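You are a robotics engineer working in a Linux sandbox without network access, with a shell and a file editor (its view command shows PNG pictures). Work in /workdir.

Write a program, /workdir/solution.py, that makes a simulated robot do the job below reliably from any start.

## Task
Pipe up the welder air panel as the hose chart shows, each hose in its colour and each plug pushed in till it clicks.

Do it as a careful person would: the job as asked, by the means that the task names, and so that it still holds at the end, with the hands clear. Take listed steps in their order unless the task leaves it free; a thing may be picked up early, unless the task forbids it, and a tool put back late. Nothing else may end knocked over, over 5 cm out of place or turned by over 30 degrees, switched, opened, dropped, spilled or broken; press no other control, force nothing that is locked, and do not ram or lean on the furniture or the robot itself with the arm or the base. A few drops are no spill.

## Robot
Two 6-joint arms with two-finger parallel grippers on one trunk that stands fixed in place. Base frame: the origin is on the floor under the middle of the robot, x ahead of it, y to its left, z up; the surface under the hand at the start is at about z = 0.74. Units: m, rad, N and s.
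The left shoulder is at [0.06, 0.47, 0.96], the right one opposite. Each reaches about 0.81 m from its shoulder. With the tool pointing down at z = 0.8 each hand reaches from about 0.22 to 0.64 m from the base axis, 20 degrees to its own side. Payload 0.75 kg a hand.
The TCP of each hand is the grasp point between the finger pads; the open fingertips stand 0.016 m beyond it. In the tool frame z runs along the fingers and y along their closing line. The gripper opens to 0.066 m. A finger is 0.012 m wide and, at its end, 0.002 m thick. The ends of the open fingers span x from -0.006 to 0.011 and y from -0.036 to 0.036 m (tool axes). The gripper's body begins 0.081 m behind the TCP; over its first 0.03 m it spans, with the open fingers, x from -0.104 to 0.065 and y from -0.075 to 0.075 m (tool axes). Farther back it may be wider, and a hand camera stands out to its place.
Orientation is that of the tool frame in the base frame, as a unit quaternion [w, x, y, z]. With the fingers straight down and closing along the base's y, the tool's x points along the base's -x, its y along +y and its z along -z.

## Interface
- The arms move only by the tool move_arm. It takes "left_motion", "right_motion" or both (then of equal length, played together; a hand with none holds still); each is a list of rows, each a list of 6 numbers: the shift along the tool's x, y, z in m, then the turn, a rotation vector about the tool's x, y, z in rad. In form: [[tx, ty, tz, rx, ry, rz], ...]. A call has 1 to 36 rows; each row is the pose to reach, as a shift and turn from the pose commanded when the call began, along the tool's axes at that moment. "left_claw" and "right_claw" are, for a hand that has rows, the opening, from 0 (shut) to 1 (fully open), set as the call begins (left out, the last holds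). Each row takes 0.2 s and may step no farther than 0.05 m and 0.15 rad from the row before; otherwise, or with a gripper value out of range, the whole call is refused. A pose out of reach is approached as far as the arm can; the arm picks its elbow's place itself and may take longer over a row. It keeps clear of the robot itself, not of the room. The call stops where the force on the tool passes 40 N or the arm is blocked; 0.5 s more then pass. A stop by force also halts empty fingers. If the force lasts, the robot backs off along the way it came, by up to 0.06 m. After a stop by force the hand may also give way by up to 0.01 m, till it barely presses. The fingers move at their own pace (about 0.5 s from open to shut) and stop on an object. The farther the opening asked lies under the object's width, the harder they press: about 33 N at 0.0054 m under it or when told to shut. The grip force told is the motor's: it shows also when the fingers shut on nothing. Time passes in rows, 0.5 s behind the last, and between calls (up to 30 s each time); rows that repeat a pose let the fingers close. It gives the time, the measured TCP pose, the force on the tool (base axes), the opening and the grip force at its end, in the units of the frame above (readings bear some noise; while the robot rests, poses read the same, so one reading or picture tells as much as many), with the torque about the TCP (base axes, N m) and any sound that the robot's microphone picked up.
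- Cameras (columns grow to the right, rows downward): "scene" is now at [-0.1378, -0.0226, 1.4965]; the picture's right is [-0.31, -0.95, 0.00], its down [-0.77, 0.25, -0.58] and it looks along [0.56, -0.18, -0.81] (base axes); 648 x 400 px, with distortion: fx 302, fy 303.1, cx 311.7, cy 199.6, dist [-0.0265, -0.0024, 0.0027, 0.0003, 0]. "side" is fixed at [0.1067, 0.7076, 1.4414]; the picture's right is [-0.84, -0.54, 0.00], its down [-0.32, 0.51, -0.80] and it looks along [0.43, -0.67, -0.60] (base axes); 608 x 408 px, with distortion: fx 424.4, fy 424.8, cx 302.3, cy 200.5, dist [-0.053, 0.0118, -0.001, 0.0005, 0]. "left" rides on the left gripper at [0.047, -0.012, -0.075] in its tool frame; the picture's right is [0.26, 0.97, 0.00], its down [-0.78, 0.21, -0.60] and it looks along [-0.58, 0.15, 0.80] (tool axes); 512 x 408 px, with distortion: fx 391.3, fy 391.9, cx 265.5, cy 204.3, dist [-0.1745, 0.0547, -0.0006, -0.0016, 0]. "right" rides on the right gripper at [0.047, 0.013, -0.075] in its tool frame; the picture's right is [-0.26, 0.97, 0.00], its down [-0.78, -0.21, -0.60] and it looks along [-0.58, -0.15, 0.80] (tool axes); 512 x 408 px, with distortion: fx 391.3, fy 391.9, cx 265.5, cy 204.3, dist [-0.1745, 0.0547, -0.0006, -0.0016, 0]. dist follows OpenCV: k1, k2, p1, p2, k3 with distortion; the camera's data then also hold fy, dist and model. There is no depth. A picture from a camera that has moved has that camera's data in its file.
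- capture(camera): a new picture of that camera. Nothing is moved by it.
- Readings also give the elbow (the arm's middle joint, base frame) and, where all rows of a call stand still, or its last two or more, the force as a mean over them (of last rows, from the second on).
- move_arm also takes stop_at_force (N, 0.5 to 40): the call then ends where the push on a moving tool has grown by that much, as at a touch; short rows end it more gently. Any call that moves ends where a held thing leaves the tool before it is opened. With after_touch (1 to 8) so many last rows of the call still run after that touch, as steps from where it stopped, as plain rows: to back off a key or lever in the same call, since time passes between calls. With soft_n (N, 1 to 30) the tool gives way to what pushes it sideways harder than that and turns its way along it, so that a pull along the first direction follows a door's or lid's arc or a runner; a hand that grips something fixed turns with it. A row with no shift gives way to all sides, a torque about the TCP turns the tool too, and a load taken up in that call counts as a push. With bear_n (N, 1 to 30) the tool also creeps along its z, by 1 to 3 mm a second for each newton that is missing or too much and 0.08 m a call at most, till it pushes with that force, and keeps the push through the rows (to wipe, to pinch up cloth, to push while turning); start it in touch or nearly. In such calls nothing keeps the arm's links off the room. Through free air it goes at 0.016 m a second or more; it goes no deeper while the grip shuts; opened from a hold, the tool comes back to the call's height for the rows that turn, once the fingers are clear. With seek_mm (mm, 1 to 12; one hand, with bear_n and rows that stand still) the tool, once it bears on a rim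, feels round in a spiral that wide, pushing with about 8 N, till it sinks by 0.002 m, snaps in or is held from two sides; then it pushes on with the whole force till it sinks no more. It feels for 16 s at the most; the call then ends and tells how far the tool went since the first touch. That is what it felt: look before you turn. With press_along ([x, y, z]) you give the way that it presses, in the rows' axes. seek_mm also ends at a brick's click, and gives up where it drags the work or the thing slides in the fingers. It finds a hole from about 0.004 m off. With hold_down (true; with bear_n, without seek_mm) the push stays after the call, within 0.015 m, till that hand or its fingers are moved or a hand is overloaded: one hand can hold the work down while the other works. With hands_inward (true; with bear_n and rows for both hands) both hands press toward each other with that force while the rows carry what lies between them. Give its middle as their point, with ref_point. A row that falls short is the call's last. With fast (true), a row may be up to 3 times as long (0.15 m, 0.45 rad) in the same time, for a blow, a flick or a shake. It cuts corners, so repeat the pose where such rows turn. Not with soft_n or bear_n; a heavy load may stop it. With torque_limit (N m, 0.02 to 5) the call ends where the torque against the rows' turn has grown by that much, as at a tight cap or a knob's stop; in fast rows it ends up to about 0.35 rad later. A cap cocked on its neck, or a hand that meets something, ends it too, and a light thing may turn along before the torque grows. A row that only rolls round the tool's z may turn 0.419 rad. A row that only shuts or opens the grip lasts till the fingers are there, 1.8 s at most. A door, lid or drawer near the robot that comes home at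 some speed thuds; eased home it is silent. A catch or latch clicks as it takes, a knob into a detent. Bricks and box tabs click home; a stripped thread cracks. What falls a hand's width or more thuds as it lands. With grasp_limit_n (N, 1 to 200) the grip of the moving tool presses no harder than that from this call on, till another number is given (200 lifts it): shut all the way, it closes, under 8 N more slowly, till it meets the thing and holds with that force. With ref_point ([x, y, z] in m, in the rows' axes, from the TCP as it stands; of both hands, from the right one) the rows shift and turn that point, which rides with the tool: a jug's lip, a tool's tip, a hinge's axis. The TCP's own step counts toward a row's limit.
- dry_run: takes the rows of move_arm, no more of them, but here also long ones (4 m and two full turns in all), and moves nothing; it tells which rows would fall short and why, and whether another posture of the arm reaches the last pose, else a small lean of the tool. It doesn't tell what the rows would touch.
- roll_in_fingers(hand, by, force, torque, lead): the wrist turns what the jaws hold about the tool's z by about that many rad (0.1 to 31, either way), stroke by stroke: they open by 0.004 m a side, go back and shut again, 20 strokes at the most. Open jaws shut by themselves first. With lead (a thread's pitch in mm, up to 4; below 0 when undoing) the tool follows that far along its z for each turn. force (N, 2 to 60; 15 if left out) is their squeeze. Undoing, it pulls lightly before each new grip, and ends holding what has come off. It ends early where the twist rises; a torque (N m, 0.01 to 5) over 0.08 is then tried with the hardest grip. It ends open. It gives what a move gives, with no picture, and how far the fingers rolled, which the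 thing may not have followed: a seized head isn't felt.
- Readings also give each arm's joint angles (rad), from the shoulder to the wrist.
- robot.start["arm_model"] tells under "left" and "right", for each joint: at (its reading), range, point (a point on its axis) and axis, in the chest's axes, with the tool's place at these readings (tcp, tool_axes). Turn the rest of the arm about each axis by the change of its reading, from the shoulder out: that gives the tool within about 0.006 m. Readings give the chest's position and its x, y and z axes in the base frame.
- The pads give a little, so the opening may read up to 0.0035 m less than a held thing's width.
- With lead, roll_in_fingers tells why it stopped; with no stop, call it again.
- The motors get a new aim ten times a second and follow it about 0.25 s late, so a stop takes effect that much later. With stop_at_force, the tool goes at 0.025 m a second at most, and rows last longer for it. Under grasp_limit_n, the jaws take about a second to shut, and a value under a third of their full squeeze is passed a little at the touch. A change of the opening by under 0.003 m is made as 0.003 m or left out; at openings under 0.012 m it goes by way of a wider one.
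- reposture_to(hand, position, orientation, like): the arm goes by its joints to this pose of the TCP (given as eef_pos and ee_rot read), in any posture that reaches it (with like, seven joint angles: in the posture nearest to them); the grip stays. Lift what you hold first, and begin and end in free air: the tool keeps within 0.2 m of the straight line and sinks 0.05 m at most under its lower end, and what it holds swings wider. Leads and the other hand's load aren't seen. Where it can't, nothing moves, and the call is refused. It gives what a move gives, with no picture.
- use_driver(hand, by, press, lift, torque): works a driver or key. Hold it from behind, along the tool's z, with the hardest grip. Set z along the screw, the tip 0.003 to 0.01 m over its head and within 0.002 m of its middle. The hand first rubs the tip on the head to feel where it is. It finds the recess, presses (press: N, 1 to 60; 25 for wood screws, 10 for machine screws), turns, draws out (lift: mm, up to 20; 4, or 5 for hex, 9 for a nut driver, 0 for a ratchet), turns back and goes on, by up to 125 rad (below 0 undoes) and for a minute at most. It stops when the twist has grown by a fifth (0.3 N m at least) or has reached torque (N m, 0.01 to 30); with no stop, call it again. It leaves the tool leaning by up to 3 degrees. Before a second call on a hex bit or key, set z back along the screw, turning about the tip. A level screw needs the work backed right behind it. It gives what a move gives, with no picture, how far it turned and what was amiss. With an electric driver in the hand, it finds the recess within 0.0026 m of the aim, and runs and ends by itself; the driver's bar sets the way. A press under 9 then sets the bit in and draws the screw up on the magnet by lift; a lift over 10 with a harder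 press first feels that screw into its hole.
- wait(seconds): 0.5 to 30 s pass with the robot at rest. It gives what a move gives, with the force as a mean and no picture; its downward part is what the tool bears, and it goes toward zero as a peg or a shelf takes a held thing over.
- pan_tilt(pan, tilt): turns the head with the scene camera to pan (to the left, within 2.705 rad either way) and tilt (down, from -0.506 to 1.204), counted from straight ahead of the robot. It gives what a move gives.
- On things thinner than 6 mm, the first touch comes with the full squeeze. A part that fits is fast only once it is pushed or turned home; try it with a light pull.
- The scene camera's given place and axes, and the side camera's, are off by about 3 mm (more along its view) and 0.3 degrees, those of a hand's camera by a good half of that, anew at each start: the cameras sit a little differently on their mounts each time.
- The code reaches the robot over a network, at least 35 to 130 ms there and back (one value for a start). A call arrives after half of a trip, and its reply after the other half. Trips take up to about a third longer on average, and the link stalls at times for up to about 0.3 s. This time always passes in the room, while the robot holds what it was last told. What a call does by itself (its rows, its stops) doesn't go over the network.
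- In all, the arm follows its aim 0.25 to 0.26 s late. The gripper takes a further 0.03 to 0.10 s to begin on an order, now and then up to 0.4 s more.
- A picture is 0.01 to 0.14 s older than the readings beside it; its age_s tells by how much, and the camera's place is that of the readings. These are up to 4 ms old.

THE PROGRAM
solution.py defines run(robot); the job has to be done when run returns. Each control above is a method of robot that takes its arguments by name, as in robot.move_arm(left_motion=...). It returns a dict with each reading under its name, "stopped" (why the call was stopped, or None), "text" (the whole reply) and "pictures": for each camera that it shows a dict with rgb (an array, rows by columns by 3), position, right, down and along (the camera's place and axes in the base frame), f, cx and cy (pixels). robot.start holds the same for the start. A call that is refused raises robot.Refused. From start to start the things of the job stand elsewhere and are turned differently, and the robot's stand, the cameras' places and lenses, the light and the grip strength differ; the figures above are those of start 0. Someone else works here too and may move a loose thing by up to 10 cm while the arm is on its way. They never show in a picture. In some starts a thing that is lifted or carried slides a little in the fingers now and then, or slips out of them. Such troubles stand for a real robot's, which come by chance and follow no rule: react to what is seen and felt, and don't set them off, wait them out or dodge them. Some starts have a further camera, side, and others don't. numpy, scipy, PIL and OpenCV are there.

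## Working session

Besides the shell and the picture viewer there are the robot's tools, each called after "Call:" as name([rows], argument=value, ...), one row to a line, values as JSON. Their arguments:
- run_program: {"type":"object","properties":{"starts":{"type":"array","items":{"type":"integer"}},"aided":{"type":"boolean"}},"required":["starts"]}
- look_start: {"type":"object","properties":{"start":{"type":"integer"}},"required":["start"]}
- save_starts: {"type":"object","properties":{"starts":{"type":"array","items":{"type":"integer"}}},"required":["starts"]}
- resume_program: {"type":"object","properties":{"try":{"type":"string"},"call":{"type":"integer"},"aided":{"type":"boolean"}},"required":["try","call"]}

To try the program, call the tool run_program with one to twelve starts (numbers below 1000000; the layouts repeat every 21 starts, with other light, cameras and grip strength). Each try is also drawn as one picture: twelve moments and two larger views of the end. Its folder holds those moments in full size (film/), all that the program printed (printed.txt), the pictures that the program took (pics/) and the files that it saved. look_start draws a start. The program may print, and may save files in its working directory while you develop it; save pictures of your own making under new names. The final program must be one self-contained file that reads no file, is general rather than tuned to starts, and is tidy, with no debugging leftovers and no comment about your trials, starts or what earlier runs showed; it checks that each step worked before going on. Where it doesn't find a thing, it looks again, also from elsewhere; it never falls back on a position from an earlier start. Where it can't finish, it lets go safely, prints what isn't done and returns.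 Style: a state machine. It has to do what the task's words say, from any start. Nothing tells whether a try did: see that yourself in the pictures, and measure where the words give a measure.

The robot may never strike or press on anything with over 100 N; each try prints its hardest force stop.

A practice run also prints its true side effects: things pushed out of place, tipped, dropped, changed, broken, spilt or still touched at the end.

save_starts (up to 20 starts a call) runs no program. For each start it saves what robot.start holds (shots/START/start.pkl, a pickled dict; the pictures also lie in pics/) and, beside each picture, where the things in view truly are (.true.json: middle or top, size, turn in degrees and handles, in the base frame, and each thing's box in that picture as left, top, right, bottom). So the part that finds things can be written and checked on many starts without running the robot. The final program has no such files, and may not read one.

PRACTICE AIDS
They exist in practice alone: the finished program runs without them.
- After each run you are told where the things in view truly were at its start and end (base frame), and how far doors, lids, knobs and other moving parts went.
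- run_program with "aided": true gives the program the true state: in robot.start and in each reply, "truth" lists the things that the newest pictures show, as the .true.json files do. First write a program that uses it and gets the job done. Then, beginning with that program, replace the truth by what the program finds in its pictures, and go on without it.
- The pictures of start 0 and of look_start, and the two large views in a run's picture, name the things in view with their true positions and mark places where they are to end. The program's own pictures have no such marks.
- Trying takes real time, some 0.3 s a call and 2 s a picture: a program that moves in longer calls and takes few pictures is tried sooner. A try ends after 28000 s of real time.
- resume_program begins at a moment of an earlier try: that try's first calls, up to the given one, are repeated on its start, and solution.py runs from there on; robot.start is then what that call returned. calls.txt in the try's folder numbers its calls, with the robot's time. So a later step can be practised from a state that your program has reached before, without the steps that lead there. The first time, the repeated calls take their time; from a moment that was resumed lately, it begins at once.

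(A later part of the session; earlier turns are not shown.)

```bash
cd /workdir; cat src/d_plan.py
```

```text
# ---------------------------------------------------------------- planning a grasp

# The point of a plug's axis by which it is held, and where that lies in tool axes.
GRIP_STATION, GRIP = -7 * MM, np.array([2 * MM, 0, 12.4 * MM])
# The fingers' opening around a plug, the same in a tight spot, and what it reads when they press on the sleeve.
GRIP_OPENING, TIGHT_OPENING, GRIP_GAP = 27 * MM, 21 * MM, 14.5 * MM
# The height of a plug's axis as it is carried over the others.
CARRY_Z = TABLE_Z + 85 * MM
RIGID = 2.0


def hold(axis, tilt, roll=0.0):
    """The tool's axes over a thing that points along axis, the fingers leaning forward by tilt."""
    return upright(axis) @ turn([roll, 0, 0]) @ turn([0, -tilt, 0]) @ np.diag([-1.0, 1, -1])


def backed(tool, distance):
    return shifted(tool, -distance * tool[:3, 2])


def grip_pose(plug, tilt, roll=0.0, skew=0.0):
    axes = turn(UP * skew) @ hold(plug.axis, tilt, roll)
    return pose(axes, plug.at(GRIP_STATION) - axes @ GRIP)


def port_pose(panel, port, held, depth, roll):
    """The tool's pose that has the held plug on the port's axis, its tip this deep inside."""
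    axes = panel.frame[:3, :3] @ turn([roll, 0, 0]) @ held.axes().T
    return pose(axes, panel.ports[port] + depth * panel.inward - axes @ held.at(TIP))


def park_pose(arm):
    return pose(hold(AHEAD, 0), (0.30, 0.47 * arm.side, 0.97))


def raised(arm, tool, height, branch):
    """The tool's pose at this height, its wrist drawn toward the shoulder as far as the arm's reach demands."""
    high = shifted(tool, (height - tool[2, 3]) * UP)
    away = unit((high[:3, 3] - arm.chain.shoulder) * [1, 1, 0])
    options = [pose(turn(lean * np.cross(away, UP)) @ high[:3, :3], high[:3, 3] - 0.25 * lean * away)
               for lean in np.arange(0, 0.55, 0.06)]
    costs = [strain(arm, [option], branch) + 2 * index for index, option in enumerate(options)]
    return options[np.argmin(costs)] if min(costs) < np.inf else tool


def view_pose(arm, point, distance, yaw=0.0):
    """An easy pose from which the hand's camera sees a point from this distance, after what it costs."""
    sight = place(arm.mount, distance * unit(np.array([0, -0.16, 1])))
    options = []
    for tilt, roll in itertools.product((-0.2, 0, 0.2), np.linspace(-0.45, 0.45, 7)):
        axes = hold(heading(yaw), tilt, roll)
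        tool = pose(axes, point - axes @ sight)
        options.append((strain(arm, [tool], 1) + (tilt / 0.2) ** 2 + (roll / 0.3) ** 2, tool))
    return min(options, key=lambda option: option[0])


def strain(arm, tools, branch):
    """How awkward the worst of these poses is for the arm."""
    worst = 0.0
    for tool in tools:
        joints = arm.solve(tool, branch)
        if joints is None:
            return np.inf
        excess = [(0.5 - abs(joints[4])) / 0.12, (1.15 - joints[2]) / 0.22, (abs(joints[3]) - 1.7) / 0.4,
                  (abs(joints[5]) - 2.4) / 0.3, (joints[1] - 1.05) / 0.08, (joints[2] - 2.6) / 0.15,
                  (tool[2, 3] < 0.87) * (0.25 - backed(tool, 0.1)[0, 3]) / 0.01]
        worst = max(worst, np.sum(np.maximum(excess, 0) ** 2))
    return worst


def balls(points, radius, weight):
    """Obstacles as rows of (x, y, z, radius, how bad a touch is)."""
    return np.column_stack([points, np.tile([radius, weight], (len(points), 1))])


def panel_balls(panel):
    profile = [(0, -0.03), (0, -0.015), (0, 0), (0, 0.015), (0, 0.03), (0, 0.048), (0.008, 0.065), (0.008, 0.083),
               (0.008, 0.1), (0.03, 0.1), (0.06, 0.1), (0.13, 0.15), (0.13, 0.2), (0.13, 0.25)]
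    points = [(x, y, z) for x, z in profile for y in np.arange(-0.385, 0.386, 0.007)]
    return balls(place(panel.frame, points), 0.0, RIGID)


def plug_balls(plug, seated):
    body = balls([plug.at(along * MM) for along in (-15, -8, 0, 8)], PLUG_RADIUS, RIGID if seated else 0.8)
    lengths = np.arange(-24, -85, -6) * MM
    strand = plug.seam + lengths[:, None] * plug.axis
    strand[:, 2] = np.maximum(strand[:, 2] - 5 * (lengths - BOOT_END) ** 2, TABLE_Z + 3 * MM)
    return np.vstack([body, balls(strand, 3.5 * MM, 0.25)])


def crowding(tool, opening, obstacles):
    """How badly the gripper meets the obstacles, or catches them, when it closes on a plug from this opening."""
    x, y, z = ((obstacles[:, :3] - tool[:3, 3]) @ tool[:3, :3]).T
    y, rise = np.abs(y), np.clip((17 * MM - z) / (67 * MM), 0, 1.5)
    fingers = np.max([-3 * MM - 19 * MM * rise - x, x - 7 * MM - 13 * MM * rise, z - 17 * MM,
                      y - opening / 2 - 1.5 * MM - 28.5 * MM * rise], axis=0)
    body = np.max([-0.104 - x, x - 0.065, y - 0.075, z + 0.081], axis=0)
    clearance = np.minimum(fingers, body) - obstacles[:, 3]
    if np.any((clearance < 0.5 * MM) & (obstacles[:, 4] >= RIGID)):
        return np.inf
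    caught = np.sum((fingers < 2 * MM) & (y < opening / 2))
    touches = obstacles[:, 4] * (np.clip(4 * MM - clearance, 0, 9 * MM) / (2.5 * MM)) ** 2
    return np.max(touches, initial=0) + 4 * min(caught, 5)


def plan_insertion(arm, branch, held, panel, port, obstacles):
    """The best roll about the port's axis with which to push the held plug in, after its cost."""
    options = []
    for roll in np.linspace(-0.48, 0.48, 9):
        ready, home = (port_pose(panel, port, held, depth, roll) for depth in (-0.03, SEATED_DEPTH))
        cost = strain(arm, [ready, home, backed(home, 0.04)], branch) + (roll / 0.25) ** 2
        options.append((cost + crowding(home, TIGHT_OPENING, obstacles) if cost < np.inf else cost, roll))
    return min(options)


class Grasp(typing.NamedTuple):
    """A way to take a plug; skew turns the fingers from its heading, and they turn it along as they close.

    With a leash, the fingers take the hose that far behind the sleeve, as if a plug lay there.
    """

    cost: float
    arm: Arm
    branch: int
    tilt: float
    roll: float
    skew: float
    opening: float
    target: Plug
    leash: float = 0.0

    @property
    def on_bench(self):
        return bool(self.target.at(GRIP_STATION)[2] < REST_Z + 6 * MM)

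    def pose(self):
        """The tool's pose; on the bench, the fingertips go down to just over it."""
        tool = grip_pose(self.target, self.tilt, self.roll, self.skew)
        if not self.on_bench:
            return tool
        tips = [place(tool, (FINGER + [0, self.opening / 2, 0]) * [1, side, 1])[:, 2].min() for side in (-1, 1)]
        return shifted(tool, (TABLE_Z + 1.2 * MM - min(tips)) * UP)

    def costed(self, obstacles):
        """The same, with the cost of the arm's posture and of what is in the way."""
        tool = self.pose()
        cost = self.cost + crowding(tool, self.opening, obstacles)
        if cost < np.inf:
            cost += strain(self.arm, [tool, backed(tool, 0.04), shifted(tool, 0.07 * UP)], self.branch)
        return self._replace(cost=cost)


def plan_grasps(arms, plug, panel, port, obstacles):
    """The ways to take the plug, each costed together with pushing it into its port."""
    lying = plug.seam[2] < TABLE_Z + 3 * PLUG_RADIUS
    rolls = np.linspace(-1, 1, 5) * (0.12 if lying else 0.48)
    skews = (0,) if panel.depth(plug, port) > 0 else (0, -0.2, 0.2, -0.4, 0.4, -0.6, 0.6)
    nearby = obstacles[np.linalg.norm(obstacles[:, :2] - plug.seam[:2], axis=1) < 0.2]
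    grasps = []
    for arm, branch, tilt in itertools.product(arms, (1, -1), np.arange(0.25, 0.86, 0.1)):
        held = plug.moved(np.linalg.inv(grip_pose(plug, tilt)))
        cost = min(plan_insertion(arm, branch, held, panel, port, obstacles)[0], 16)
        cost += ((tilt - 0.58) / 0.17) ** 2 + (branch < 0)
        for roll, skew, opening in itertools.product(rolls, skews, (GRIP_OPENING, TIGHT_OPENING)):
            extra = (roll / rolls[-1]) ** 2 + (skew / 0.17) ** 2 + 1.5 * (opening < GRIP_OPENING)
            grasps.append(Grasp(cost + extra, arm, branch, tilt, roll, skew, opening + 0.025 * abs(skew), plug).costed(nearby))
    return grasps


def hose_target(colour, point, yaw):
    """The plug that the fingers would take if it lay in place of this point of a hose."""
    return Plug(colour, np.append(point[:2], REST_Z) - GRIP_STATION * heading(yaw), heading(yaw))


def plan_leashes(arms, plug, strand, length, obstacles):
    """The ways to take the traced hose behind a plug, best about this far from the boot."""
    nearby = obstacles[np.linalg.norm(obstacles[:, :2] - plug.seam[:2], axis=1) < 0.28]
    grasps = []
    for index, (*point, yaw, ridge) in list(enumerate(strand, 1))[2:]:
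        target, along = hose_target(plug.colour, point, yaw), index * HOSE_STEP
        for arm, tilt, skew in itertools.product(arms, (0, 0.25, 0.5), (0, -0.4, 0.4)):
            cost = ((along - length) / 0.025) ** 2 + (tilt / 0.3) ** 2 + (skew / 0.3) ** 2 + 20 * (ridge < 0.25)
            leash = along + GRIP_STATION - BOOT_END
            grasps.append(Grasp(cost, arm, 1, tilt, 0.0, skew, GRIP_OPENING, target, leash).costed(nearby))
    return grasps


def holding(held, plug, lift=0.0):
    """The tool's pose that has the held plug this far over the place of another."""
    axes = upright(plug.axis) @ held.axes().T
    return pose(axes, plug.seam + lift * UP - axes @ held.seam)


def relay_path(arm, held, panel, goal, landing):
    """The poses that lift a hose clear of the bench, and lay it down with its plugs at goal and landing.

    The other plug hangs below and comes down first; the hand then draws back and aside.
    """
    plug, lane = held.moved(arm.tool), panel.local(np.array([landing.seam, goal.seam]))
    spots = [Plug(plug.colour, plug.seam - (panel.local(plug.seam)[0] + 0.1) * panel.inward, plug.axis)]
    spots += [lying(panel, plug.colour, lane[1, 0] + ahead, np.interp(aside, (0, 1), lane[:, 1]))
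              for ahead, aside in ((0.07, 0), (0.08, 0), (0.06, 0.3), (0.03, 0.8), (0, 1))]
    tools = [holding(held, spot, lift) for spot, lift in zip(spots, (RELAY_LIFT, RELAY_LIFT, 0.175, 0.125, 0.065, 5 * MM))]
    return [shifted(arm.tool, 0.04 * UP)] + [raised(arm, tool, tool[2, 3], 1) for tool in tools[:3]] + tools[3:]


# ---------------------------------------------------------------- planning the order

# The lanes in which a hose may be laid out of the way, how far from the panel its plugs then lie,
# how far behind the boot it is held for that, and how high it is lifted.
LANES, LANE_DISTANCE, RELAY_LEASH, RELAY_LIFT = np.arange(-0.58, 0.59, 0.04), 0.14, 0.08, 0.27


class End:
    """One end of a hose: the port that it is meant for, and what is known of its plug.

    It is fresh while nothing was moved since it was seen, and tried once it has been put into its port.
    Snags are the setbacks since its hose was last laid anew.
    """

    def __init__(self, colour, port, panel):
        self.colour, self.port, self.partner, self.view = colour, port, None, None
        self.plug = lying(panel, colour, -0.12, Panel.SIDEWAYS[port])
        self.seated = self.fresh = self.tried = False
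        self.setbacks = self.snags = self.relays = self.pushes = self.looks = 0
        self.lost = True

    def __str__(self):
        return f"{self.colour} plug for port {self.port + 1}"

    def see(self, plug, view):
        self.plug, self.view, self.lost, self.fresh = plug, view, False, True

    def set_back(self):
        self.setbacks, self.snags = self.setbacks + 1, self.snags + 1

    @property
    def waiting(self):
        return not self.seated and self.setbacks <= PATIENCE


class Step(typing.NamedTuple):
    """How to begin a loose hose: this end's plug goes into a port or, without one, to a goal on the bench.

    The hose's other plug is expected to come to lie at landing.
    """

    end: End
    port: typing.Optional[int]
    goal: Plug
    landing: Plug
    arm: typing.Optional[Arm] = None


def lying(panel, colour, ahead, sideways, yaw=0.0):
    """A plug on the bench, placed in the panel's frame."""
    return Plug(colour, np.append(place(panel.frame, (ahead, sideways, 0))[:2], REST_Z), turn(UP * yaw) @ panel.inward)


def trailing(panel, colour, port, spread, least=0.0):
    """How a hose's loose plug lies when it is this far to the left of the port that holds the other one."""
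    distance = np.interp(abs(spread), (0.085, 0.13, 0.18), (0.03, 0.11, 0.16))
    yaw = np.sign(spread) * np.interp(abs(spread), (0.045, 0.09, 0.13, 0.18), (0, 0.45, 0.95, 1.25))
    return lying(panel, colour, -max(distance, least), Panel.SIDEWAYS[port] + spread, yaw)


def course(first, second):
    """Points of the bench over which the hose with these two plugs runs."""
    share = np.linspace(0, 1, 48)[:, None]
    weights = np.hstack([(1 - share) ** 3, 3 * (1 - share) ** 2 * share, 3 * (1 - share) * share ** 2, share ** 3])
    curves = [weights @ [first.seam, first.at(-leg), second.at(-leg), second.seam] for leg in np.arange(0.05, 0.3, 0.02)]
    curve = min(curves, key=lambda points: abs(np.linalg.norm(np.diff(points, axis=0), axis=1).sum() - HOSE_LENGTH))
    return np.vstack([first.at(TIP), first.at(BARREL_END), curve, second.at(BARREL_END), second.at(TIP)])


def closeness(points, courses, reach):
    """For each course, from 0 to 1, how near it comes to these points as seen from above."""
    gaps = cdist(points[:, :2], np.vstack(courses)[:, :2]).min(0).reshape(len(courses), -1).min(1)
    return np.clip(1 - gaps / reach, 0, 1) ** 2


def body(plug):
    return np.linspace(plug.at(SLEEVE_END), plug.at(TIP), 6)


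def postures(arms, plug, rolls=(0.08,)):
    """The strain of holding the plug, for each of the arms' usual ways to do so, with the best of these rolls."""
    return np.array([min(strain(arm, [grip_pose(plug, tilt, -arm.side * roll)], branch) + (roll / 0.3) ** 2 for roll in rolls)
                     + (branch < 0) for arm in arms for tilt in (0.4, 0.6, 0.8) for branch in (1, -1)])


def port_postures(arms, panel, port):
    return postures(arms, panel.seated(None, port), (-0.3, 0, 0.24, 0.48))


def leash_strain(arm, plug, lifts):
    """The strain of holding the hose behind a plug at these heights."""
    tools = [grip_pose(plug.moved(pose(position=(BOOT_END - length) * plug.axis)), tilt)
             for length in (0.045, RELAY_LEASH) for tilt in (0, 0.35)]
    return min(strain(arm, [shifted(tool, lift * UP) for lift in lifts], 1) for tool in tools)


def stretch(first, second):
    """How awkward it is to bring a plug from one place to another, from the postures at both."""
    return min(np.maximum(first, second).min(), 25)


class Planner:
    """Plans the order of the loose hoses, and which of them are first laid into another lane.

    A piped hose hovers over the bench, so no plug may come to be taken from under or close beside one.
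    Each hose has a lie: its present one, or a lane. A choice names the lie of every loose hose.
    """

    def __init__(self, ends, panel, arms):
        self.panel, self.arms = panel, arms
        hoses = [(end, end.partner) for end in ends if end.port < end.partner.port]
        self.hoses = [hose for hose in hoses if all(end.waiting for end in hose)]
        self.lies = [[end.plug for end in hose] for hose in self.hoses]
        self.lies += [[lying(panel, None, -LANE_DISTANCE, lane + side * 0.025) for side in (1, -1)] for lane in LANES]
        piped = [[panel.seated(end.colour, end.port) for end in hose] for hose in self.hoses]
        piped += [[end.plug for end in hose] for hose in hoses if hose not in self.hoses]
        self.courses = [course(*plugs) for plugs in self.lies + piped]
        self.hovers = np.arange(len(self.courses)) >= len(self.lies)
        self.fixed = np.arange(len(self.lies) + len(self.hoses), len(self.courses))
        self.overlaps = np.array([closeness(points, self.courses, 0.04) for points in self.courses])
        self.in_port = [port_postures(arms, panel, port) for port in range(len(panel.ports))]
        self.in_lie = [[postures(arms, plug) for plug in lie] for lie in self.lies]
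        self.on_leash = [[{arm: leash_strain(arm, plug, (0, 0.04 if plug.colour else 0.15)) for arm in arms} for plug in lie]
                         for lie in self.lies]
        self.trailing, self.routes, self.relay, self.order = map(functools.cache, (self.trailing, self.routes, self.relay, self.order))

    def trailing(self, port, spread):
        plug = trailing(self.panel, None, port, spread)
        return plug, postures(self.arms, plug), closeness(body(plug), self.courses, 0.085)

    def side(self, lie, first):
        """To which side of this one of its plugs the other one lies: 1 for left, -1 for right."""
        plug, other = self.lies[lie][first], self.lies[lie][1 - first]
        return 1 if (other.seam - plug.seam) @ upright(plug.axis)[:, 1] > 0 else -1

    def routes(self, index, lie):
        """The ways to begin a hose from a lie: steps, their own costs, and what each other course adds to them.

        The legs must not cross. The other plug slides forward in its lane, unless the hose draws it along.
        """
        steps, costs, tables, panel = [], [], [], self.panel
        for first, end in enumerate(self.hoses[index]):
            plug, other, side = self.lies[lie][first], self.lies[lie][1 - first], self.side(lie, first)
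            port, other_port = sorted((end.port, end.partner.port))[::-side]
            apart = side * (other.seam - panel.ports[port]) @ panel.left
            landing, on_landing, beside = self.trailing(port, side * np.clip(apart, 0.025, 0.14).round(2))
            steps.append(Step(end, port, panel.seated(end.colour, port), Plug(end.colour, landing.seam, landing.axis)))
            cramped = np.clip(2 - np.linalg.norm(plug.seam - other.seam) / 0.017, 0, 1)
            costs.append(stretch(self.in_lie[lie][first], self.in_port[port])
                         + stretch(on_landing, self.in_port[other_port])
                         + np.interp(apart, (-0.05, 0.025, 0.06, 0.13, 0.25, 0.5), (12, 4, 1.5, 0, 0, 10))
                         + (lie == index) * (3 * end.snags + 2 * end.lost + 4 * cramped))
            sweep = np.linspace(other.seam, landing.seam, 12)
            tables.append(closeness(body(plug), self.courses, 0.055) * np.where(self.hovers, 18, 5)
                          + beside * np.where(self.hovers, 14, 3)
                          + closeness(sweep, self.courses, 0.03) * np.where(self.hovers, 4, 2)
                          + self.overlaps[lie] * np.where(self.hovers, 2, 1))
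        return steps, np.array(costs), np.array(tables)

    def relay(self, index, lie):
        """The best way to lay a hose into a lane, after its cost."""
        options = []
        for (first, end), arm in itertools.product(enumerate(self.hoses[index]), self.arms):
            second = int(self.side(index, first) > 0)
            goal, landing = (Plug(end.colour, self.lies[lie][k].seam, self.panel.inward) for k in (second, 1 - second))
            cost = 3 + 4 * end.relays + 0.5 * end.snags + np.linalg.norm(goal.seam - end.plug.seam) / 0.3
            cost += self.on_leash[index][first][arm] + self.on_leash[lie][second][arm]
            options.append((cost, Step(end, None, goal, landing, arm)))
        return min(options, key=lambda option: option[0])

    def order(self, choice):
        """The cost of a choice with the best order of piping, and the step that this order begins with."""
        count = len(choice)
        each, subsets = np.arange(count), np.arange(2 ** count)
        done, costs = subsets >> each[:, None] & 1, []
        for index, lie in enumerate(choice):
            _, own, table = self.routes(index, lie)
            others = (each != index)[:, None]
            cost = table[:, choice] @ (others * (1 - done)) + table[:, len(self.lies) + each] @ (others * done)
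            costs.append(np.where(done[index], np.inf, cost + (own + table[:, self.fixed].sum(1))[:, None]))
        costs, rest = np.array(costs), np.zeros(len(subsets))
        for _ in each:
            totals = costs + 0.99 * rest[subsets | 1 << each[:, None]][:, None]
            rest = np.append(totals.min((0, 1))[:-1], 0)
        index, first = np.unravel_index(totals[..., 0].argmin(), (count, 2))

        moved = each != choice
        final, present = (self.overlaps[np.ix_(choice, lies)] * (1 - np.eye(count)) for lies in (choice, each))
        clashes = final[moved].sum() + np.minimum(present, present.T)[moved].sum()
        relays = sum(self.relay(index, choice[index])[0] for index in each[moved])
        return rest[0] + relays + 5 * clashes, self.routes(index, choice[index])[0][first]

    def next_step(self):
        """Searches the choices, with one relay more each round, and gives the first step of the best."""
        count = len(self.hoses)
        best = tuple(range(count))
        beam = [best]
        for _ in range(min(count, 5)):
            wider = {choice[:index] + (lie,) + choice[index + 1:] for choice in beam for index in range(count)
                     for lie in range(count, len(self.lies)) if self.relay(index, lie)[0] < 30}
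            beam = sorted(sorted(wider), key=lambda choice: self.order(choice)[0])[:10]
            best = min([best] + beam, key=lambda choice: self.order(choice)[0])
        moved = [index for index in range(count) if best[index] != index]
        if not moved:
            return self.order(best)[1]
        index = min(moved, key=lambda index: np.delete(self.overlaps[best[index], :count], index).sum())
        return self.relay(index, best[index])[1]


def plan_rest(arm, end, panel, arms, courses, obstacles, chance):
    """A free place on the bench for the held plug of a hose whose other plug is in its port."""
    side, home = np.sign(end.partner.port - end.port), port_postures(arms, panel, end.port)
    options = []
    for spread, least in itertools.product(np.arange(-0.17, 0.18, 0.01), (0.07, 0.1, 0.13)):
        plug = trailing(panel, end.colour, end.partner.port, side * spread, least)
        tool = holding(arm.held, plug, 2 * MM)
        cost = strain(arm, [tool, shifted(tool, 0.07 * UP)], arm.branch) + crowding(tool, 0.035, obstacles)
        cost += stretch(postures(arms, plug), home) + 16 * closeness(body(plug), courses, 0.06).sum()
        cost += np.interp(spread, (-0.04, 0, 0.05, 0.13, 0.17), (6, 10, 0, 0, 1.5)) + min(end.setbacks, 3) * chance.random()
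        options.append((cost, plug))
    return min(options, key=lambda option: option[0])[1]
```

```bash
cd /workdir; cat src/c_arm.py; cat dev/tail.py
```

```text
# ---------------------------------------------------------------- the arms

class Chain:
    """The kinematics of one arm: swing, lift and elbow, then a wrist of twist, bend and spin."""

    USED = [0, 1, 3, 4, 5, 6]

    def __init__(self, model, chest, side):
        points = np.vstack([model["point"], model["tcp"]])[[1, 3, 5, 7]] + chest
        self.signs = np.array([-side, 1, 1, -side, 1, -side])
        self.low, self.high = np.array(model["range"])[self.USED].T
        self.shoulder = points[0]
        self.upper, self.fore, self.hand = np.linalg.norm(np.diff(points, axis=0), axis=1)
        upper = (points[1] - points[0]) @ turn(UP * self.signs[0] * model["at"][0])
        self.crank = np.arctan2(upper[0], upper[2]) - model["at"][1]

    def forward(self, joints):
        swing, lift, elbow, twist, bend, spin = joints * self.signs
        base = turn(UP * swing)
        upper, fore = base @ turn(LEFT * (lift + self.crank)), base @ turn(LEFT * (lift + elbow))
        axes = fore @ turn(UP * twist) @ turn(LEFT * bend) @ turn(UP * spin)
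        return pose(axes, self.shoulder + self.upper * upper[:, 2] + self.fore * fore[:, 2] + self.hand * axes[:, 2])

    def inverse(self, tool, branch):
        """The joint angles for a tool pose with the wrist bent to this side (1 or -1), or None."""
        wrist = tool[:3, 3] - self.hand * tool[:3, 2] - self.shoulder
        span = np.linalg.norm(wrist)
        if not 0.05 < span < self.upper + self.fore:
            return None
        swing, slope = np.arctan2(wrist[1], wrist[0]), np.arccos(wrist[2] / span)
        excess = (self.upper ** 2 - self.fore ** 2) / span
        lift = slope - np.arccos((span + excess) / (2 * self.upper)) - self.crank
        pitch = slope + np.arccos((span - excess) / (2 * self.fore))
        rest = (turn(UP * swing) @ turn(LEFT * pitch)).T @ tool[:3, :3]
        twist = np.arctan2(branch * rest[1, 2], branch * rest[0, 2])
        spin = np.arctan2(branch * rest[2, 1], -branch * rest[2, 0])
        bend = branch * np.arccos(np.clip(rest[2, 2], -1, 1))
        return self.signs * [swing, lift, pitch - lift, twist, bend, spin]


class Calibration:
    """A Kalman filter over the panel's place and, per arm, its joints' errors and its camera's seat.

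    A joint's error is a lasting zero and a play that changes as the arm moves.
    """

    PANEL = np.array([8 * MM, 7 * MM, 0.012, 0.5 * MM])
    ZEROS = np.array([0.025, 0.01, 0.01, 0.05, 0.04, 0.05])
    PLAY = np.array([0.0015, 0.0015, 0.0015, 0.003, 0.003, 0.003])
    SEAT = np.array([2 * MM] * 3 + [0.003] * 3)

    def __init__(self, panel):
        self.state = np.concatenate([panel, np.zeros(36)])
        self.spread = np.diag(np.concatenate([self.PANEL] + [self.ZEROS, self.PLAY, self.SEAT] * 2) ** 2)
        self.postures = dict.fromkeys(HANDS, np.zeros(6))

    @property
    def panel(self):
        return Panel(*self.state[:4])

    @staticmethod
    def slots(arm):
        return np.append(np.arange(4), 4 + 18 * HANDS.index(arm.hand) + np.arange(18))

    def errors(self, arm):
        return self.state[self.slots(arm)[4:16]].reshape(2, 6).sum(0)

    def frames(self, arm, values=None):
        """The true poses of the arm's tool and camera."""
        values = self.state[self.slots(arm)] if values is None else values
        tool = arm.chain.forward(arm.joints + values[4:10] + values[10:16])
        return tool, tool @ pose(turn(values[19:22]), values[16:19]) @ arm.mount

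    def fade(self, arm):
        """Forgets the play as far as the arm has moved since its last picture."""
        kept = 0.95 * np.exp(-np.linalg.norm(arm.joints - self.postures[arm.hand]) / 0.5)
        play = self.slots(arm)[10:16]
        self.postures[arm.hand] = arm.joints
        self.state[play] *= kept
        self.spread[play] *= kept
        self.spread[:, play] *= kept
        self.spread[play, play] += (1 - kept ** 2) * self.PLAY ** 2

    def learn(self, arm, view):
        """Learns from the rings in a hand picture; gives the ports whose rings it has used."""
        slots = self.slots(arm)
        prior, spread = self.state[slots], self.spread[np.ix_(slots, slots)]

        def expected(values):
            ports, camera = Panel(*values[:4]).ports, self.frames(arm, values)[1]
            distances = np.linalg.norm(ports - camera[:3, 3], axis=1)
            return np.column_stack([view.project(ports, camera), np.log(distances)]).ravel()

        def fit(rings):
            rows = np.concatenate([3 * port + np.arange(3) for port in rings])
            readings = np.concatenate([ring[0] for ring in rings.values()])
            noise, values = block_diag(*[ring[1] for ring in rings.values()]), prior
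            for _ in range(3):
                slopes = jacobian(expected, values)[rows]
                surprise = readings - expected(values)[rows] + slopes @ (values - prior)
                weight = np.linalg.inv(slopes @ spread @ slopes.T + noise)
                values = prior + spread @ slopes.T @ weight @ surprise
            return surprise @ weight @ surprise, slopes, weight, surprise

        panel = self.panel
        seen = [(spot[0], measure_ring(view, panel, place(panel.frame, np.append(0, spot))))
                for spot in spot_rings(view, panel)]
        seen = [(across, ring) for across, ring in seen if ring is not None]
        namings = set()
        for shift in np.arange(-0.05, 0.051, 0.004):
            misses = np.abs(np.array([across + shift for across, _ in seen])[:, None] - Panel.SIDEWAYS)
            namings.add(tuple((k, row.argmin()) for k, row in enumerate(misses) if row.min() < 0.012))
        fits = []
        for naming in namings - {()}:
            rings = {port: seen[k][1] for k, port in naming}
            cost, *rest = fit(rings)
            if cost < 25 + 8 * len(rings):
                fits.append((cost - 20 * len(rings), rings, rest))
        if not fits:
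            return []
        _, rings, (slopes, weight, surprise) = min(fits, key=lambda entry: entry[0])
        gain = self.spread[:, slots] @ slopes.T @ weight
        self.state = self.state + gain @ surprise
        self.spread = self.spread - gain @ slopes @ self.spread[slots]
        return sorted(rings)


class Arm:
    """One arm: what it reads, where it truly is, what it holds, and moves in true poses."""

    # How far each joint gives way to a torque, in rad per N m.
    GIVE = np.array([4.7, 3.6, 2.5, 16, 4.5, 30]) * 1e-3

    def __init__(self, robot, hand):
        self.robot, self.hand = robot, hand
        self.side = 1 if hand == "left" else -1
        self.chain = Chain(robot.start["arm_model"][hand], robot.start["chest position"], self.side)
        self.calibration = self.held = None
        self.clicked = False
        self.take(robot.start)
        self.aim, self.astray = self.read, True
        self.mount = np.linalg.inv(self.read) @ View(robot.start["pictures"][hand]).frame

    def take(self, reply):
        w, x, y, z = reply[self.hand + "_ee_rot"]
        self.branch = 1 if reply[self.hand + "_joint angles"][5] > 0 else -1
        self.read = pose(Rotation.from_quat([x, y, z, w]).as_matrix(), reply[self.hand + "_eef_pos"])
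        self.gap = reply[self.hand + "_finger_gap"]
        self.force = np.array(reply[self.hand + "_ft_force"])
        self.listen(reply)

    def listen(self, reply):
        """Notes whether a plug has clicked home, and has not popped out again."""
        heard = str(reply.get("heard"))
        self.clicked = (self.clicked or "snap" in heard or "click" in heard) and "pop" not in heard

    @property
    def joints(self):
        return self.chain.inverse(self.read, self.branch)

    @property
    def errors(self):
        return np.zeros(6) if self.calibration is None else self.calibration.errors(self)

    @property
    def tool(self):
        return self.chain.forward(self.joints + self.errors)

    def lags(self, joints):
        """How far friction and weight make each joint trail its aim when it rises and when it falls."""
        lever = self.chain.upper * np.sin(joints[1] + self.chain.crank)
        return 1e-3 * np.array([[4, 1 - 25 * lever, 0.5, 2, 5, 1.5], [-4, -24 - 95 * lever, -11.5, -2, -4, -1.5]])

    def give(self, force, point):
        """How far each joint gives way when this point of the tool presses with this force."""
        return self.GIVE * (force @ jacobian(lambda joints: place(self.chain.forward(joints), point), self.joints + self.errors))

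    def solve(self, goal, branch):
        """The joint readings at which the tool is truly at goal, or None if the arm works badly there."""
        joints = self.chain.inverse(goal, branch)
        if joints is None:
            return None
        joints = joints - self.errors
        inside = np.all((joints > self.chain.low + 0.04) & (joints < self.chain.high - 0.04))
        return joints if inside and joints[2] > 0.6 and branch * joints[4] > 0.2 and abs(joints[3]) < 2.5 else None

    def resting(self, joints):
        """The pose to command so that the arm comes to rest at these joint readings."""
        return self.chain.forward(joints + self.lags(joints).mean(0))

    def jump(self, joints):
        """Goes to a posture by the joints, after which the commanded pose is known exactly."""
        if joints is None:
            raise Trouble("the pose is out of reach")
        aim = self.resting(joints)
        x, y, z, w = Rotation.from_matrix(aim[:3, :3]).as_quat().tolist()
        reply = self.robot.reposture_to(hand=self.hand, position=aim[:3, 3].tolist(), orientation=[w, x, y, z],
                                        like=np.insert(joints, 2, 0).tolist())
        self.take(reply)
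        self.aim, self.astray = aim, False
        if reply["stopped"]:
            self.aim, self.astray = self.resting(self.joints), True
            raise Trouble("the arm was stopped: " + str(reply["stopped"]))

    def send(self, aims, opening=None):
        """Commands read poses, one a row."""
        steps = [np.linalg.inv(self.aim) @ aim for aim in aims]
        order = {self.hand + "_motion": [np.append(step[:3, 3], turn_vector(step[:3, :3])).tolist() for step in steps]}
        if opening is not None:
            order[self.hand + "_claw"] = float(np.clip(opening / FULL_OPENING, 0, 1))
        reply = self.robot.move_arm(**order)
        self.take(reply)
        self.aim = aims[-1]
        if "now the measured one" in reply["text"]:
            self.aim, self.astray = self.resting(self.joints), True
        return reply

    @property
    def lead(self):
        """How far each joint's aim is ahead of it now."""
        return self.chain.inverse(self.aim, self.branch) - self.joints

    def slide(self, goal, lead, pulse=False):
        """One short step to a true pose with this lead, which is exact while no joint turns back.

        A pulse stays there for a moment only and takes the step back.
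        """
        joints = self.chain.inverse(goal, self.branch)
        if joints is None:
            raise Trouble("the pose is out of reach")
        aim = self.chain.forward(joints - self.errors + lead)
        aims = [between(self.aim, aim, share) for share in shares(self.aim, aim, 0.04, 0.12)]
        return self.send(aims + [aim, aim] + aims[::-1] + [self.aim] if pulse else aims)

    def grip(self, opening):
        self.send([self.aim] * 2, opening)

    def path(self, goals, step):
        """Joint angles along straight lines through true poses; bad stretches are bridged by the joints."""
        stations, tool = [self.joints], self.tool
        for goal in goals:
            for share in shares(tool, goal, step, 0.12):
                joints = self.solve(between(tool, goal, share), self.branch)
                if joints is not None:
                    count = int(np.abs(joints - stations[-1]).max() / 0.2) + 1
                    stations += list(np.linspace(stations[-1], joints, count + 1)[1:])
            tool = goal
        if joints is None:
            raise Trouble("the pose is out of reach")
        return stations

    def move(self, goals, step=0.028, opening=None):
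        """Moves the tool through true poses, leading each joint by its lag."""
        stations = self.path(goals, step)
        way, aims = np.zeros(6), [self.aim]
        for before, joints in zip(stations, stations[1:]):
            way = np.where(np.abs(joints - before) > 7e-4, np.sign(joints - before), way)
            rising, falling = self.lags(joints)
            aim = self.chain.forward(joints + (rising * (1 + way) + falling * (1 - way)) / 2)
            aims += [between(aims[-1], aim, share) for share in shares(aims[-1], aim, 0.048, 0.145)]
        for first in range(1, len(aims), 36):
            reply = self.send(aims[first:first + 36], opening)
            if reply["stopped"]:
                break
        return reply

    def travel(self, goals, **options):
        """A move through free air, which has to arrive."""
        reply = self.move(goals, **options)
        if reply["stopped"]:
            raise Trouble("the move was stopped: " + str(reply["stopped"]))
        if np.linalg.norm((self.tool - goals[-1])[:3, 3]) > 0.02:
            self.astray = True
            raise Trouble("the hand did not arrive")

    def feel(self, goals):
        """Goes down through true poses in short steps, until the fingers stand on something."""
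        for goal in goals:
            if self.force[2] > 9:
                break
            self.slide(goal, self.lead)
        if self.force[2] > 9 or self.astray:
            self.move([shifted(self.tool, 0.3 * MM * UP)])

    def look(self, hidden=()):
        """A picture from the hand's camera, placed where it truly is, with these plugs blanked out.

        It also measures how the held plug lies between the fingers.
        """
        reply = self.robot.capture(camera=self.hand)
        self.listen(reply)
        view = View(reply["pictures"][self.hand])
        self.read = view.frame @ np.linalg.inv(self.mount)
        self.calibration.fade(self)
        view.tool, view.frame = self.calibration.frames(self)
        for side in (-1, 1):
            view.hide(place(view.tool, (FINGER + [0, self.gap / 2, 0]) * [1, side, 1]), 4)
        held = [] if self.held is None else [fit_held(view, self.held).moved(view.tool)]
        view.bare = view.open.copy()
        for plug in held + list(hidden):
            for corners in plug.hulls():
                view.hide(corners, 1)
        before = view.frame
        view.rings = self.calibration.learn(self, view)
        view.tool, view.frame = self.calibration.frames(self)
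        for plug in held:
            self.held = plug.moved(np.linalg.inv(view.tool) @ view.frame @ np.linalg.inv(before))
        return view


def shares(first, second, step, angle):
    """Equal parts of the way between two poses, none longer than step or turning more than angle."""
    spin = np.linalg.norm(turn_vector(first[:3, :3].T @ second[:3, :3]))
    count = int(np.ceil(max(np.linalg.norm((second - first)[:3, 3]) / step, spin / angle, 1e-6)))
    return np.arange(1, count + 1) / count




# ---- development recorder ----
import pickle as _pk, time as _tm, traceback as _tb
_inner_run = run
_LIMIT = LIMIT_PLACEHOLDER
_REC = None
def _n(v, k=1000, d=1): return '[' + ' '.join('%.*f' % (d, k * x) for x in np.ravel(v)) + ']'
def _show(p): return '%s %s yaw %.0f pitch %.0f s %.2f' % (p.colour, _n(p.seam), np.degrees(np.arctan2(p.axis[1], p.axis[0])), np.degrees(np.arcsin(p.axis[2])), p.score)
class _Rec:
    def __init__(s, robot):
        s._r = robot; s.start = robot.start; s.Refused = robot.Refused; s.log = []; s.clock = 0; s.views = {}; s.truth = []; s.job = None; s.f = None
        s._add('start', {}, robot.start)
    def _add(s, name, kw, r):
        d = {k: v for k, v in r.items() if k != 'pictures'}
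        d['pictures'] = {c: {k: (v if k != 'rgb' else cv2.imencode('.png', v)[1].tobytes()) for k, v in p.items()} for c, p in r.get('pictures', {}).items()}
        s.log.append((name, kw, d)); s.clock = r.get('clock', s.clock)
        if name == 'capture': s.truth = [t for t in r.get('truth', []) if 'plug' in t['name']]
    def __getattr__(s, name):
        f = getattr(s._r, name)
        def g(**kw):
            r = f(**kw); s._add(name, kw, r)
            ex = [l for l in r['text'].split(chr(10)) if not l.startswith(('clock', 'left_', 'right_', 'chest', 'head', 'taken', 'stops so far')) and 'allow a turn' not in l]
            if ex or name != 'move_arm' and kw.get('camera') not in HANDS: print('    #%d' % (len(s.log) - 1), name, kw.get('camera', ''), ' | '.join(ex))
            return r
        return g
def _true(p):
    T = [t for t in _REC.truth if np.linalg.norm(np.array(t['centre']) - p.seam) < 0.02]
    if not T: return ''
    t = min(T, key=lambda t: np.linalg.norm(np.array(t['centre']) - p.seam)); a = heading(np.radians(t['yaw'] + 90), np.radians(90 - t['tilt']))
    return ' TRUE d%s yaw %.0f pitch %.0f' % (_n(p.seam - np.array(t['centre']) + 0.001 * a), (t['yaw'] + 270) % 360 - 180, 90 - t['tilt'])
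def _wrap(cls, name, after=None, before=None):
    f = getattr(cls, name)
    def g(self, *a, **k):
        if before:
            r = before(self, *a, **k)
            if r is not None: return r
        r = f(self, *a, **k)
        if after: after(self, r, *a, **k)
        return r
    setattr(cls, name, g)
def _state(name):
    def b(j):
        _REC.job = j
        if name == 'choose' and (_LIMIT < 16 and sum(e.seated for e in j.ends) >= _LIMIT or _REC.clock > 65 * _LIMIT + 60): return State.FINISH
        p = j.plan
        print('%s %s t=%.0f #%d' % (name.upper(), '%s%d' % (j.end.colour, j.end.port) if name != 'choose' and j.end else '', _REC.clock, len(_REC.log) - 1), ('%s b%d tilt %.2f roll %.2f skew %.1f open %.0f cost %.1f at %s%s' % (p.arm.hand[0], p.branch, p.tilt, p.roll, p.skew, p.opening * 1000, p.cost, _loc(j.end.plug), (' leash %.0f' % (p.leash * 1000) if p.leash else '') + ('' if j.step is None else ' land %s over 0' % _loc(j.step.landing)))) if name == 'grasp' else 'roll %.2f' % j.roll if name == 'align' else '')
    _wrap(Job, name, before=b)
def _loc(p): return '%s/%.0f/%.0f s%.2f' % (_n(_REC.job.panel.local(p.seam) + [0, 0, PORT_HEIGHT], d=0), np.degrees(np.arctan2(p.axis[1], p.axis[0])), np.degrees(np.arcsin(p.axis[2])), p.score)
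for _s in State:
    if _s is not State.DONE: _state(_s.name.lower())
def _moved(a, r, goals, **k):
    g = goals[-1]
    print('    move', a.hand[0], _n(g[:3, 3], d=0), 'err', _n((a.tool - g)[:3, 3]), 'F', _n(a.force, 1, 0), 'gap %.1f' % (a.gap * 1000), 'q', _n(a.joints, 1, 2))
_wrap(Arm, 'move', _moved)
def _gave(a, r, force, point): _REC.f = np.linalg.norm(force)
_wrap(Arm, 'give', _gave)
def _slid(a, r, goal, lead, pulse=False):
    if a.held is None: return print('    feel err', _n((a.tool - goal)[:3, 3]), 'z %.1f' % (1000 * a.tool[2, 3]), 'F', _n(a.force, 1, 0))
    print('    push tip', _n(_REC.job.tip_error()), 'F', _n(a.force, 1), 'gap %.1f' % (a.gap * 1000), 'f %s' % ('%.0f' % _REC.f if _REC.f is not None else '-')); _REC.f = None
_wrap(Arm, 'slide', _slid)
def _looked(a, v, hidden=()):
    j = _REC.job; i = len(_REC.log) - 1
    _REC.views[i] = dict(frame=v.frame, tool=v.tool, gap=a.gap, hand=a.hand, panel=a.calibration.state[:4].copy(), state=a.calibration.state.copy(), held=a.held and (a.held.colour, a.held.seam, a.held.axis, a.held.score), seated=[(e.colour, e.port) for e in j.ends if e.seated], end=j.end and (j.end.colour, j.end.port))
    print('  #%d look rings %s' % (i, [int(r) for r in v.rings]), '' if a.held is None else 'held %s pitch %.1f yaw %.1f s %.2f tip %s%s' % (_n(a.held.at(GRIP_STATION) - GRIP), np.degrees(np.arctan2(a.held.axis[2], -a.held.axis[0]) - j.plan.tilt), np.degrees(a.held.axis[1]), a.held.score, _n(j.tip_error()), _true(a.held.moved(v.tool))))
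_wrap(Arm, 'look', _looked)
def _noted(j, r, view, colours=None):
    for e in j.ends:
        if e.view is view: print('      %s%d' % ('*' if e is j.end else ' ', e.port), e.colour, _loc(e.plug), 'SEATED' if e.seated else '', _true(e.plug))
_wrap(Job, 'note', _noted)
_wrap(Arm, 'grip', lambda a, r, o: print('    grip gap %.1f' % (a.gap * 1000), 'force', _REC.log[-1][2].get(a.hand + '_gripper_force')))
_fip = find_in_port
def find_in_port(view, colour, panel, port):
    p = _fip(view, colour, panel, port)
    print('      NOTE port %d %s' % (port, colour), 'none' if p is None else 'depth %.1f s%.2f' % (1000 * (panel.depth(p, port) - SEATED_DEPTH), p.score))
    return p
EXTRA_PLACEHOLDER
def run(robot):
    import sys
    global _REC
    _REC = rec = _Rec(robot); t = _tm.time(); out = sys.stdout; sys.stdout = open('trace.txt', 'w'); np.set_printoptions(suppress=True, linewidth=200); err = ''
    try:
        _inner_run(rec)
        rec.capture(camera='scene')
    except Exception:
        print(_tb.format_exc()); err = _tb.format_exc()[-300:]
    finally:
        _pk.dump(rec.log, open('log.pkl', 'wb')); _pk.dump(rec.views, open('views.pkl', 'wb')); sys.stdout.close(); sys.stdout = out
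        print('NOT' if not all(e.seated for e in rec.job.ends) else 'ALL', 'seated', sum(e.seated for e in rec.job.ends), 'setbacks', sum(e.setbacks for e in rec.job.ends), 'clock %.0f real %.0f' % (rec.clock, _tm.time() - t), err)
```

```bash
cd /workdir; cat src/a_base.py
```

```text
"""Pipes up the welder air panel as its hose chart shows.

The head camera finds the panel and reads the chart. The hand cameras find the plugs, and the
blue rings of the ports serve to calibrate each arm's joint readings while it works.
"""
import contextlib
import enum
import functools
import itertools
import typing

import cv2
import numpy as np
from scipy import ndimage
from scipy.linalg import block_diag
from scipy.optimize import linear_sum_assignment
from scipy.spatial.distance import cdist
from scipy.spatial.transform import Rotation

MM = 0.001
AHEAD, LEFT, UP = np.eye(3)
HANDS = ("left", "right")
COLOURS = ("red", "blue", "yellow", "green", "black")

# The bench and the panel's make: ports per block from left to right, and their spacing.
TABLE_Z = 0.74
BLOCKS = (2, 3, 1, 4, 1, 3, 2)
PORT_PITCH, BLOCK_PITCH, PORT_HEIGHT = 42 * MM, 54 * MM, 50 * MM
RING_RADIUS, RING_INSIDE = 10.5 * MM, 6.05 * MM
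PANEL_TOP = 0.14

# A plug, along its axis from the seam between the coloured sleeve and the steel barrel.
PLUG_RADIUS = 8 * MM
BOOT_END, SLEEVE_END, BARREL_END, TIP = -26 * MM, -18 * MM, 12 * MM, 28 * MM
REST_Z, SEATED_DEPTH = TABLE_Z + PLUG_RADIUS, TIP - BARREL_END

# A hose's length from seam to seam, its radius, and the step in which it is traced.
HOSE_LENGTH, HOSE_RADIUS, HOSE_STEP = 0.4, 3 * MM, 6 * MM

# The hull of one finger in tool axes, with y counted outward from its pad.
FINGER = MM * np.array([[7, 0, 17], [7, 1.5, 17], [-3, 0, 16.5], [-22, 5, -50], [-22, 30, -50],
                        [20, 30, -50], [15, 3, -50]])
FULL_OPENING = 66 * MM

# How many setbacks it takes until a plug is given up.
PATIENCE = 12


class Trouble(Exception):
    """A step did not work out."""


# ---------------------------------------------------------------- geometry

def unit(v):
    return v / np.maximum(np.linalg.norm(v, axis=-1, keepdims=True), 1e-12)


def turn(vector):
    return cv2.Rodrigues(np.array(vector, float))[0]


def turn_vector(matrix):
    return Rotation.from_matrix(matrix).as_rotvec()


def pose(rotation=np.eye(3), position=(0, 0, 0)):
    result = np.eye(4)
    result[:3, :3], result[:3, 3] = rotation, position
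    return result


def place(frame, points):
    return np.asarray(points, float) @ frame[:3, :3].T + frame[:3, 3]


def shifted(frame, shift):
    return pose(frame[:3, :3], frame[:3, 3] + shift)


def between(first, second, share):
    spin = turn_vector(first[:3, :3].T @ second[:3, :3])
    return pose(first[:3, :3] @ turn(spin * share), first[:3, 3] + share * (second - first)[:3, 3])


def heading(yaw, pitch=0.0):
    yaw, pitch = np.broadcast_arrays(yaw, pitch)
    return np.stack([np.cos(yaw) * np.cos(pitch), np.sin(yaw) * np.cos(pitch), np.sin(pitch)], -1)


def upright(axis):
    """The axes (forward, left, up) of a thing that points along axis."""
    left = unit(np.cross(UP, axis))
    return np.column_stack([axis, left, np.cross(axis, left)])


def sample(image, pixels):
    """Bilinear samples of an image at pixels of any shape (..., 2)."""
    flat = pixels.reshape(-1, 2).astype(np.float32)
    count = len(flat)
    grid = np.resize(flat, (count // 512 + 1, 512, 2))
    values = cv2.remap(image, grid, None, cv2.INTER_LINEAR, borderMode=cv2.BORDER_REPLICATE)
    return values.reshape((-1,) + image.shape[2:])[:count].reshape(pixels.shape[:-1] + image.shape[2:])


class Plug:
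    """Where a plug is: its seam and the way that it points."""

    def __init__(self, colour, seam, axis, score=0.0):
        self.colour, self.seam, self.axis, self.score = colour, np.array(seam), unit(np.array(axis)), score

    def at(self, along):
        return self.seam + along * self.axis

    def axes(self):
        """Its axes (forward, left, up), with left as near to y as can be."""
        up = unit(np.cross(self.axis, [0, 1, 0]))
        return np.column_stack([self.axis, np.cross(up, self.axis), up])

    def moved(self, frame):
        return Plug(self.colour, place(frame, self.seam), frame[:3, :3] @ self.axis, self.score)

    def hulls(self):
        """Corners of three convex bodies that make it up: the nipple, the body and the boot."""
        angles = np.arange(8) * np.pi / 4
        circle = np.column_stack([np.cos(angles), np.sin(angles)]) @ upright(self.axis)[:, 1:].T
        parts = ((BARREL_END, TIP, 3.5 * MM), (SLEEVE_END, BARREL_END, 8.5 * MM), (-45 * MM, SLEEVE_END, 5 * MM))
        return [np.vstack([self.at(first) + radius * circle, self.at(last) + radius * circle])
                for first, last, radius in parts]


class Panel:
    """The row of ports; its frame has x into the ports, y to the left and z up."""

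    STEPS = [step for size in BLOCKS for step in [BLOCK_PITCH] + [PORT_PITCH] * (size - 1)]
    SIDEWAYS = np.cumsum(STEPS).mean() - np.cumsum(STEPS)

    def __init__(self, x, y, yaw, z):
        self.frame = pose(turn(UP * yaw), (x, y, z))
        self.inward, self.left = self.frame[:3, 0], self.frame[:3, 1]
        self.middle = self.frame[:3, 3]
        self.ports = self.middle + self.SIDEWAYS[:, None] * self.left

    def local(self, points):
        return (points - self.middle) @ self.frame[:3, :3]

    def depth(self, plug, port):
        """How deep the plug's tip is in this port; below 0 if it is anywhere else."""
        depth, *beside = self.local(plug.at(TIP)) - self.local(self.ports[port])
        return depth if np.hypot(*beside) < 5 * MM else -np.inf

    def seated(self, colour, port):
        """The plug as it sits when it is home in this port."""
        return Plug(colour, self.ports[port] - BARREL_END * self.inward, self.inward)


# ---------------------------------------------------------------- pictures

class View:
    """A picture, its camera, and per colour a map of how much each pixel has it."""

    def __init__(self, picture):
        self.rgb = np.asarray(picture["rgb"], np.float32) / 255
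        self.smooth = cv2.GaussianBlur(self.rgb, (0, 0), 0.6)
        axes = np.column_stack([picture["right"], picture["down"], picture["along"]])
        self.frame = pose(Rotation.from_matrix(axes).as_matrix(), picture["position"])
        self.focal = np.array([picture["f"], picture.get("fy", picture["f"])], float)
        self.centre = np.array([picture["cx"], picture["cy"]], float)
        self.lens = np.array(picture.get("dist", np.zeros(5)), float)
        self.size = np.array(self.rgb.shape[1::-1])
        self.open = np.ones(self.rgb.shape[:2], np.float32)
        self.open[[0, 1, -2, -1]] = self.open[:, [0, 1, -2, -1]] = 0
        self.maps = {}

    @property
    def eye(self):
        return self.frame[:3, 3]

    def distort(self, x, y):
        k1, k2, p1, p2, k3 = self.lens
        r2 = np.minimum(x * x + y * y, 2.0)
        scale = 1 + r2 * (k1 + r2 * (k2 + r2 * k3))
        return (x * scale + 2 * p1 * x * y + p2 * (r2 + 2 * x * x),
                y * scale + p1 * (r2 + 2 * y * y) + 2 * p2 * x * y)

    def project(self, points, frame=None):
        frame = self.frame if frame is None else frame
        seen = (points - frame[:3, 3]) @ frame[:3, :3]
        depth = np.maximum(seen[..., 2], 1e-3)
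        x, y = np.clip(seen[..., 0] / depth, -3, 3), np.clip(seen[..., 1] / depth, -3, 3)
        return np.stack(self.distort(x, y), -1) * self.focal + self.centre

    def rays(self, pixels):
        wanted = (np.asarray(pixels, float) - self.centre) / self.focal
        ideal = wanted.copy()
        for _ in range(8):
            ideal += wanted - np.stack(self.distort(ideal[..., 0], ideal[..., 1]), -1)
        return unit(np.concatenate([ideal, np.ones_like(ideal[..., :1])], -1)) @ self.frame[:3, :3].T

    def on_plane(self, pixels, point, normal):
        rays = self.rays(pixels)
        return self.eye + rays * (((point - self.eye) @ normal) / (rays @ normal))[..., None]

    def visible(self, pixels):
        return sample(self.open, pixels) > 0.99

    def hide(self, points, margin):
        """Blanks out the convex body with these corners, grown by margin pixels."""
        pairs = np.array(list(itertools.combinations(points, 2)))
        edges = pairs[:, :1] + np.linspace(0, 1, 9)[:, None] * (pairs[:, 1:] - pairs[:, :1])
        hull = cv2.convexHull(self.project(edges.reshape(-1, 3)).astype(np.int32))
        cv2.fillConvexPoly(self.open, hull, 0)
        cv2.polylines(self.open, [hull], True, 0, 2 * margin + 1)

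    def colour(self, name):
        """From 0 to 1, how surely each pixel has this hose colour."""
        if name not in self.maps:
            self.maps[name] = np.clip(self.blackness() if name == "black" else self.tint(name), 0, 1).astype(np.float32)
        return self.maps[name]

    def tint(self, name):
        red, green, blue = np.moveaxis(self.smooth, -1, 0)
        lead, low, high = {"red": (red - np.maximum(green, blue), 0.22, 0.52),
                           "blue": (blue - np.maximum(red, green), 0.12, 0.38),
                           "green": (green - np.maximum(red, blue), 0.08, 0.32),
                           "yellow": (np.minimum(red, green) - blue, 0.22, 0.43)}[name]
        return (lead / (self.smooth.max(-1) + 0.03) - low) / (high - low)

    def blackness(self):
        """Dark and grey, unlike a shadow, which has the bench's hue; thin highlights are smoothed over."""
        level = self.smooth.mean(-1)
        hue = self.smooth / (level[..., None] + 0.03)
        hue -= hue.mean(-1, keepdims=True)
        grey = np.median(hue[level < np.percentile(level, 12)], axis=0)
        tinge = np.linalg.norm(cv2.GaussianBlur(hue, (0, 0), 1.0) - grey, axis=-1)
        width = 1 + 2 * int(1.5 * MM * self.focal[0] / max(self.eye[2] - TABLE_Z, 0.1))
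        level = cv2.morphologyEx(level, cv2.MORPH_OPEN, cv2.getStructuringElement(cv2.MORPH_ELLIPSE, (width, width)))
        return (1 - level / np.percentile(level, 88) - 2 * np.maximum(tinge - 0.03, 0)) / 0.9
```

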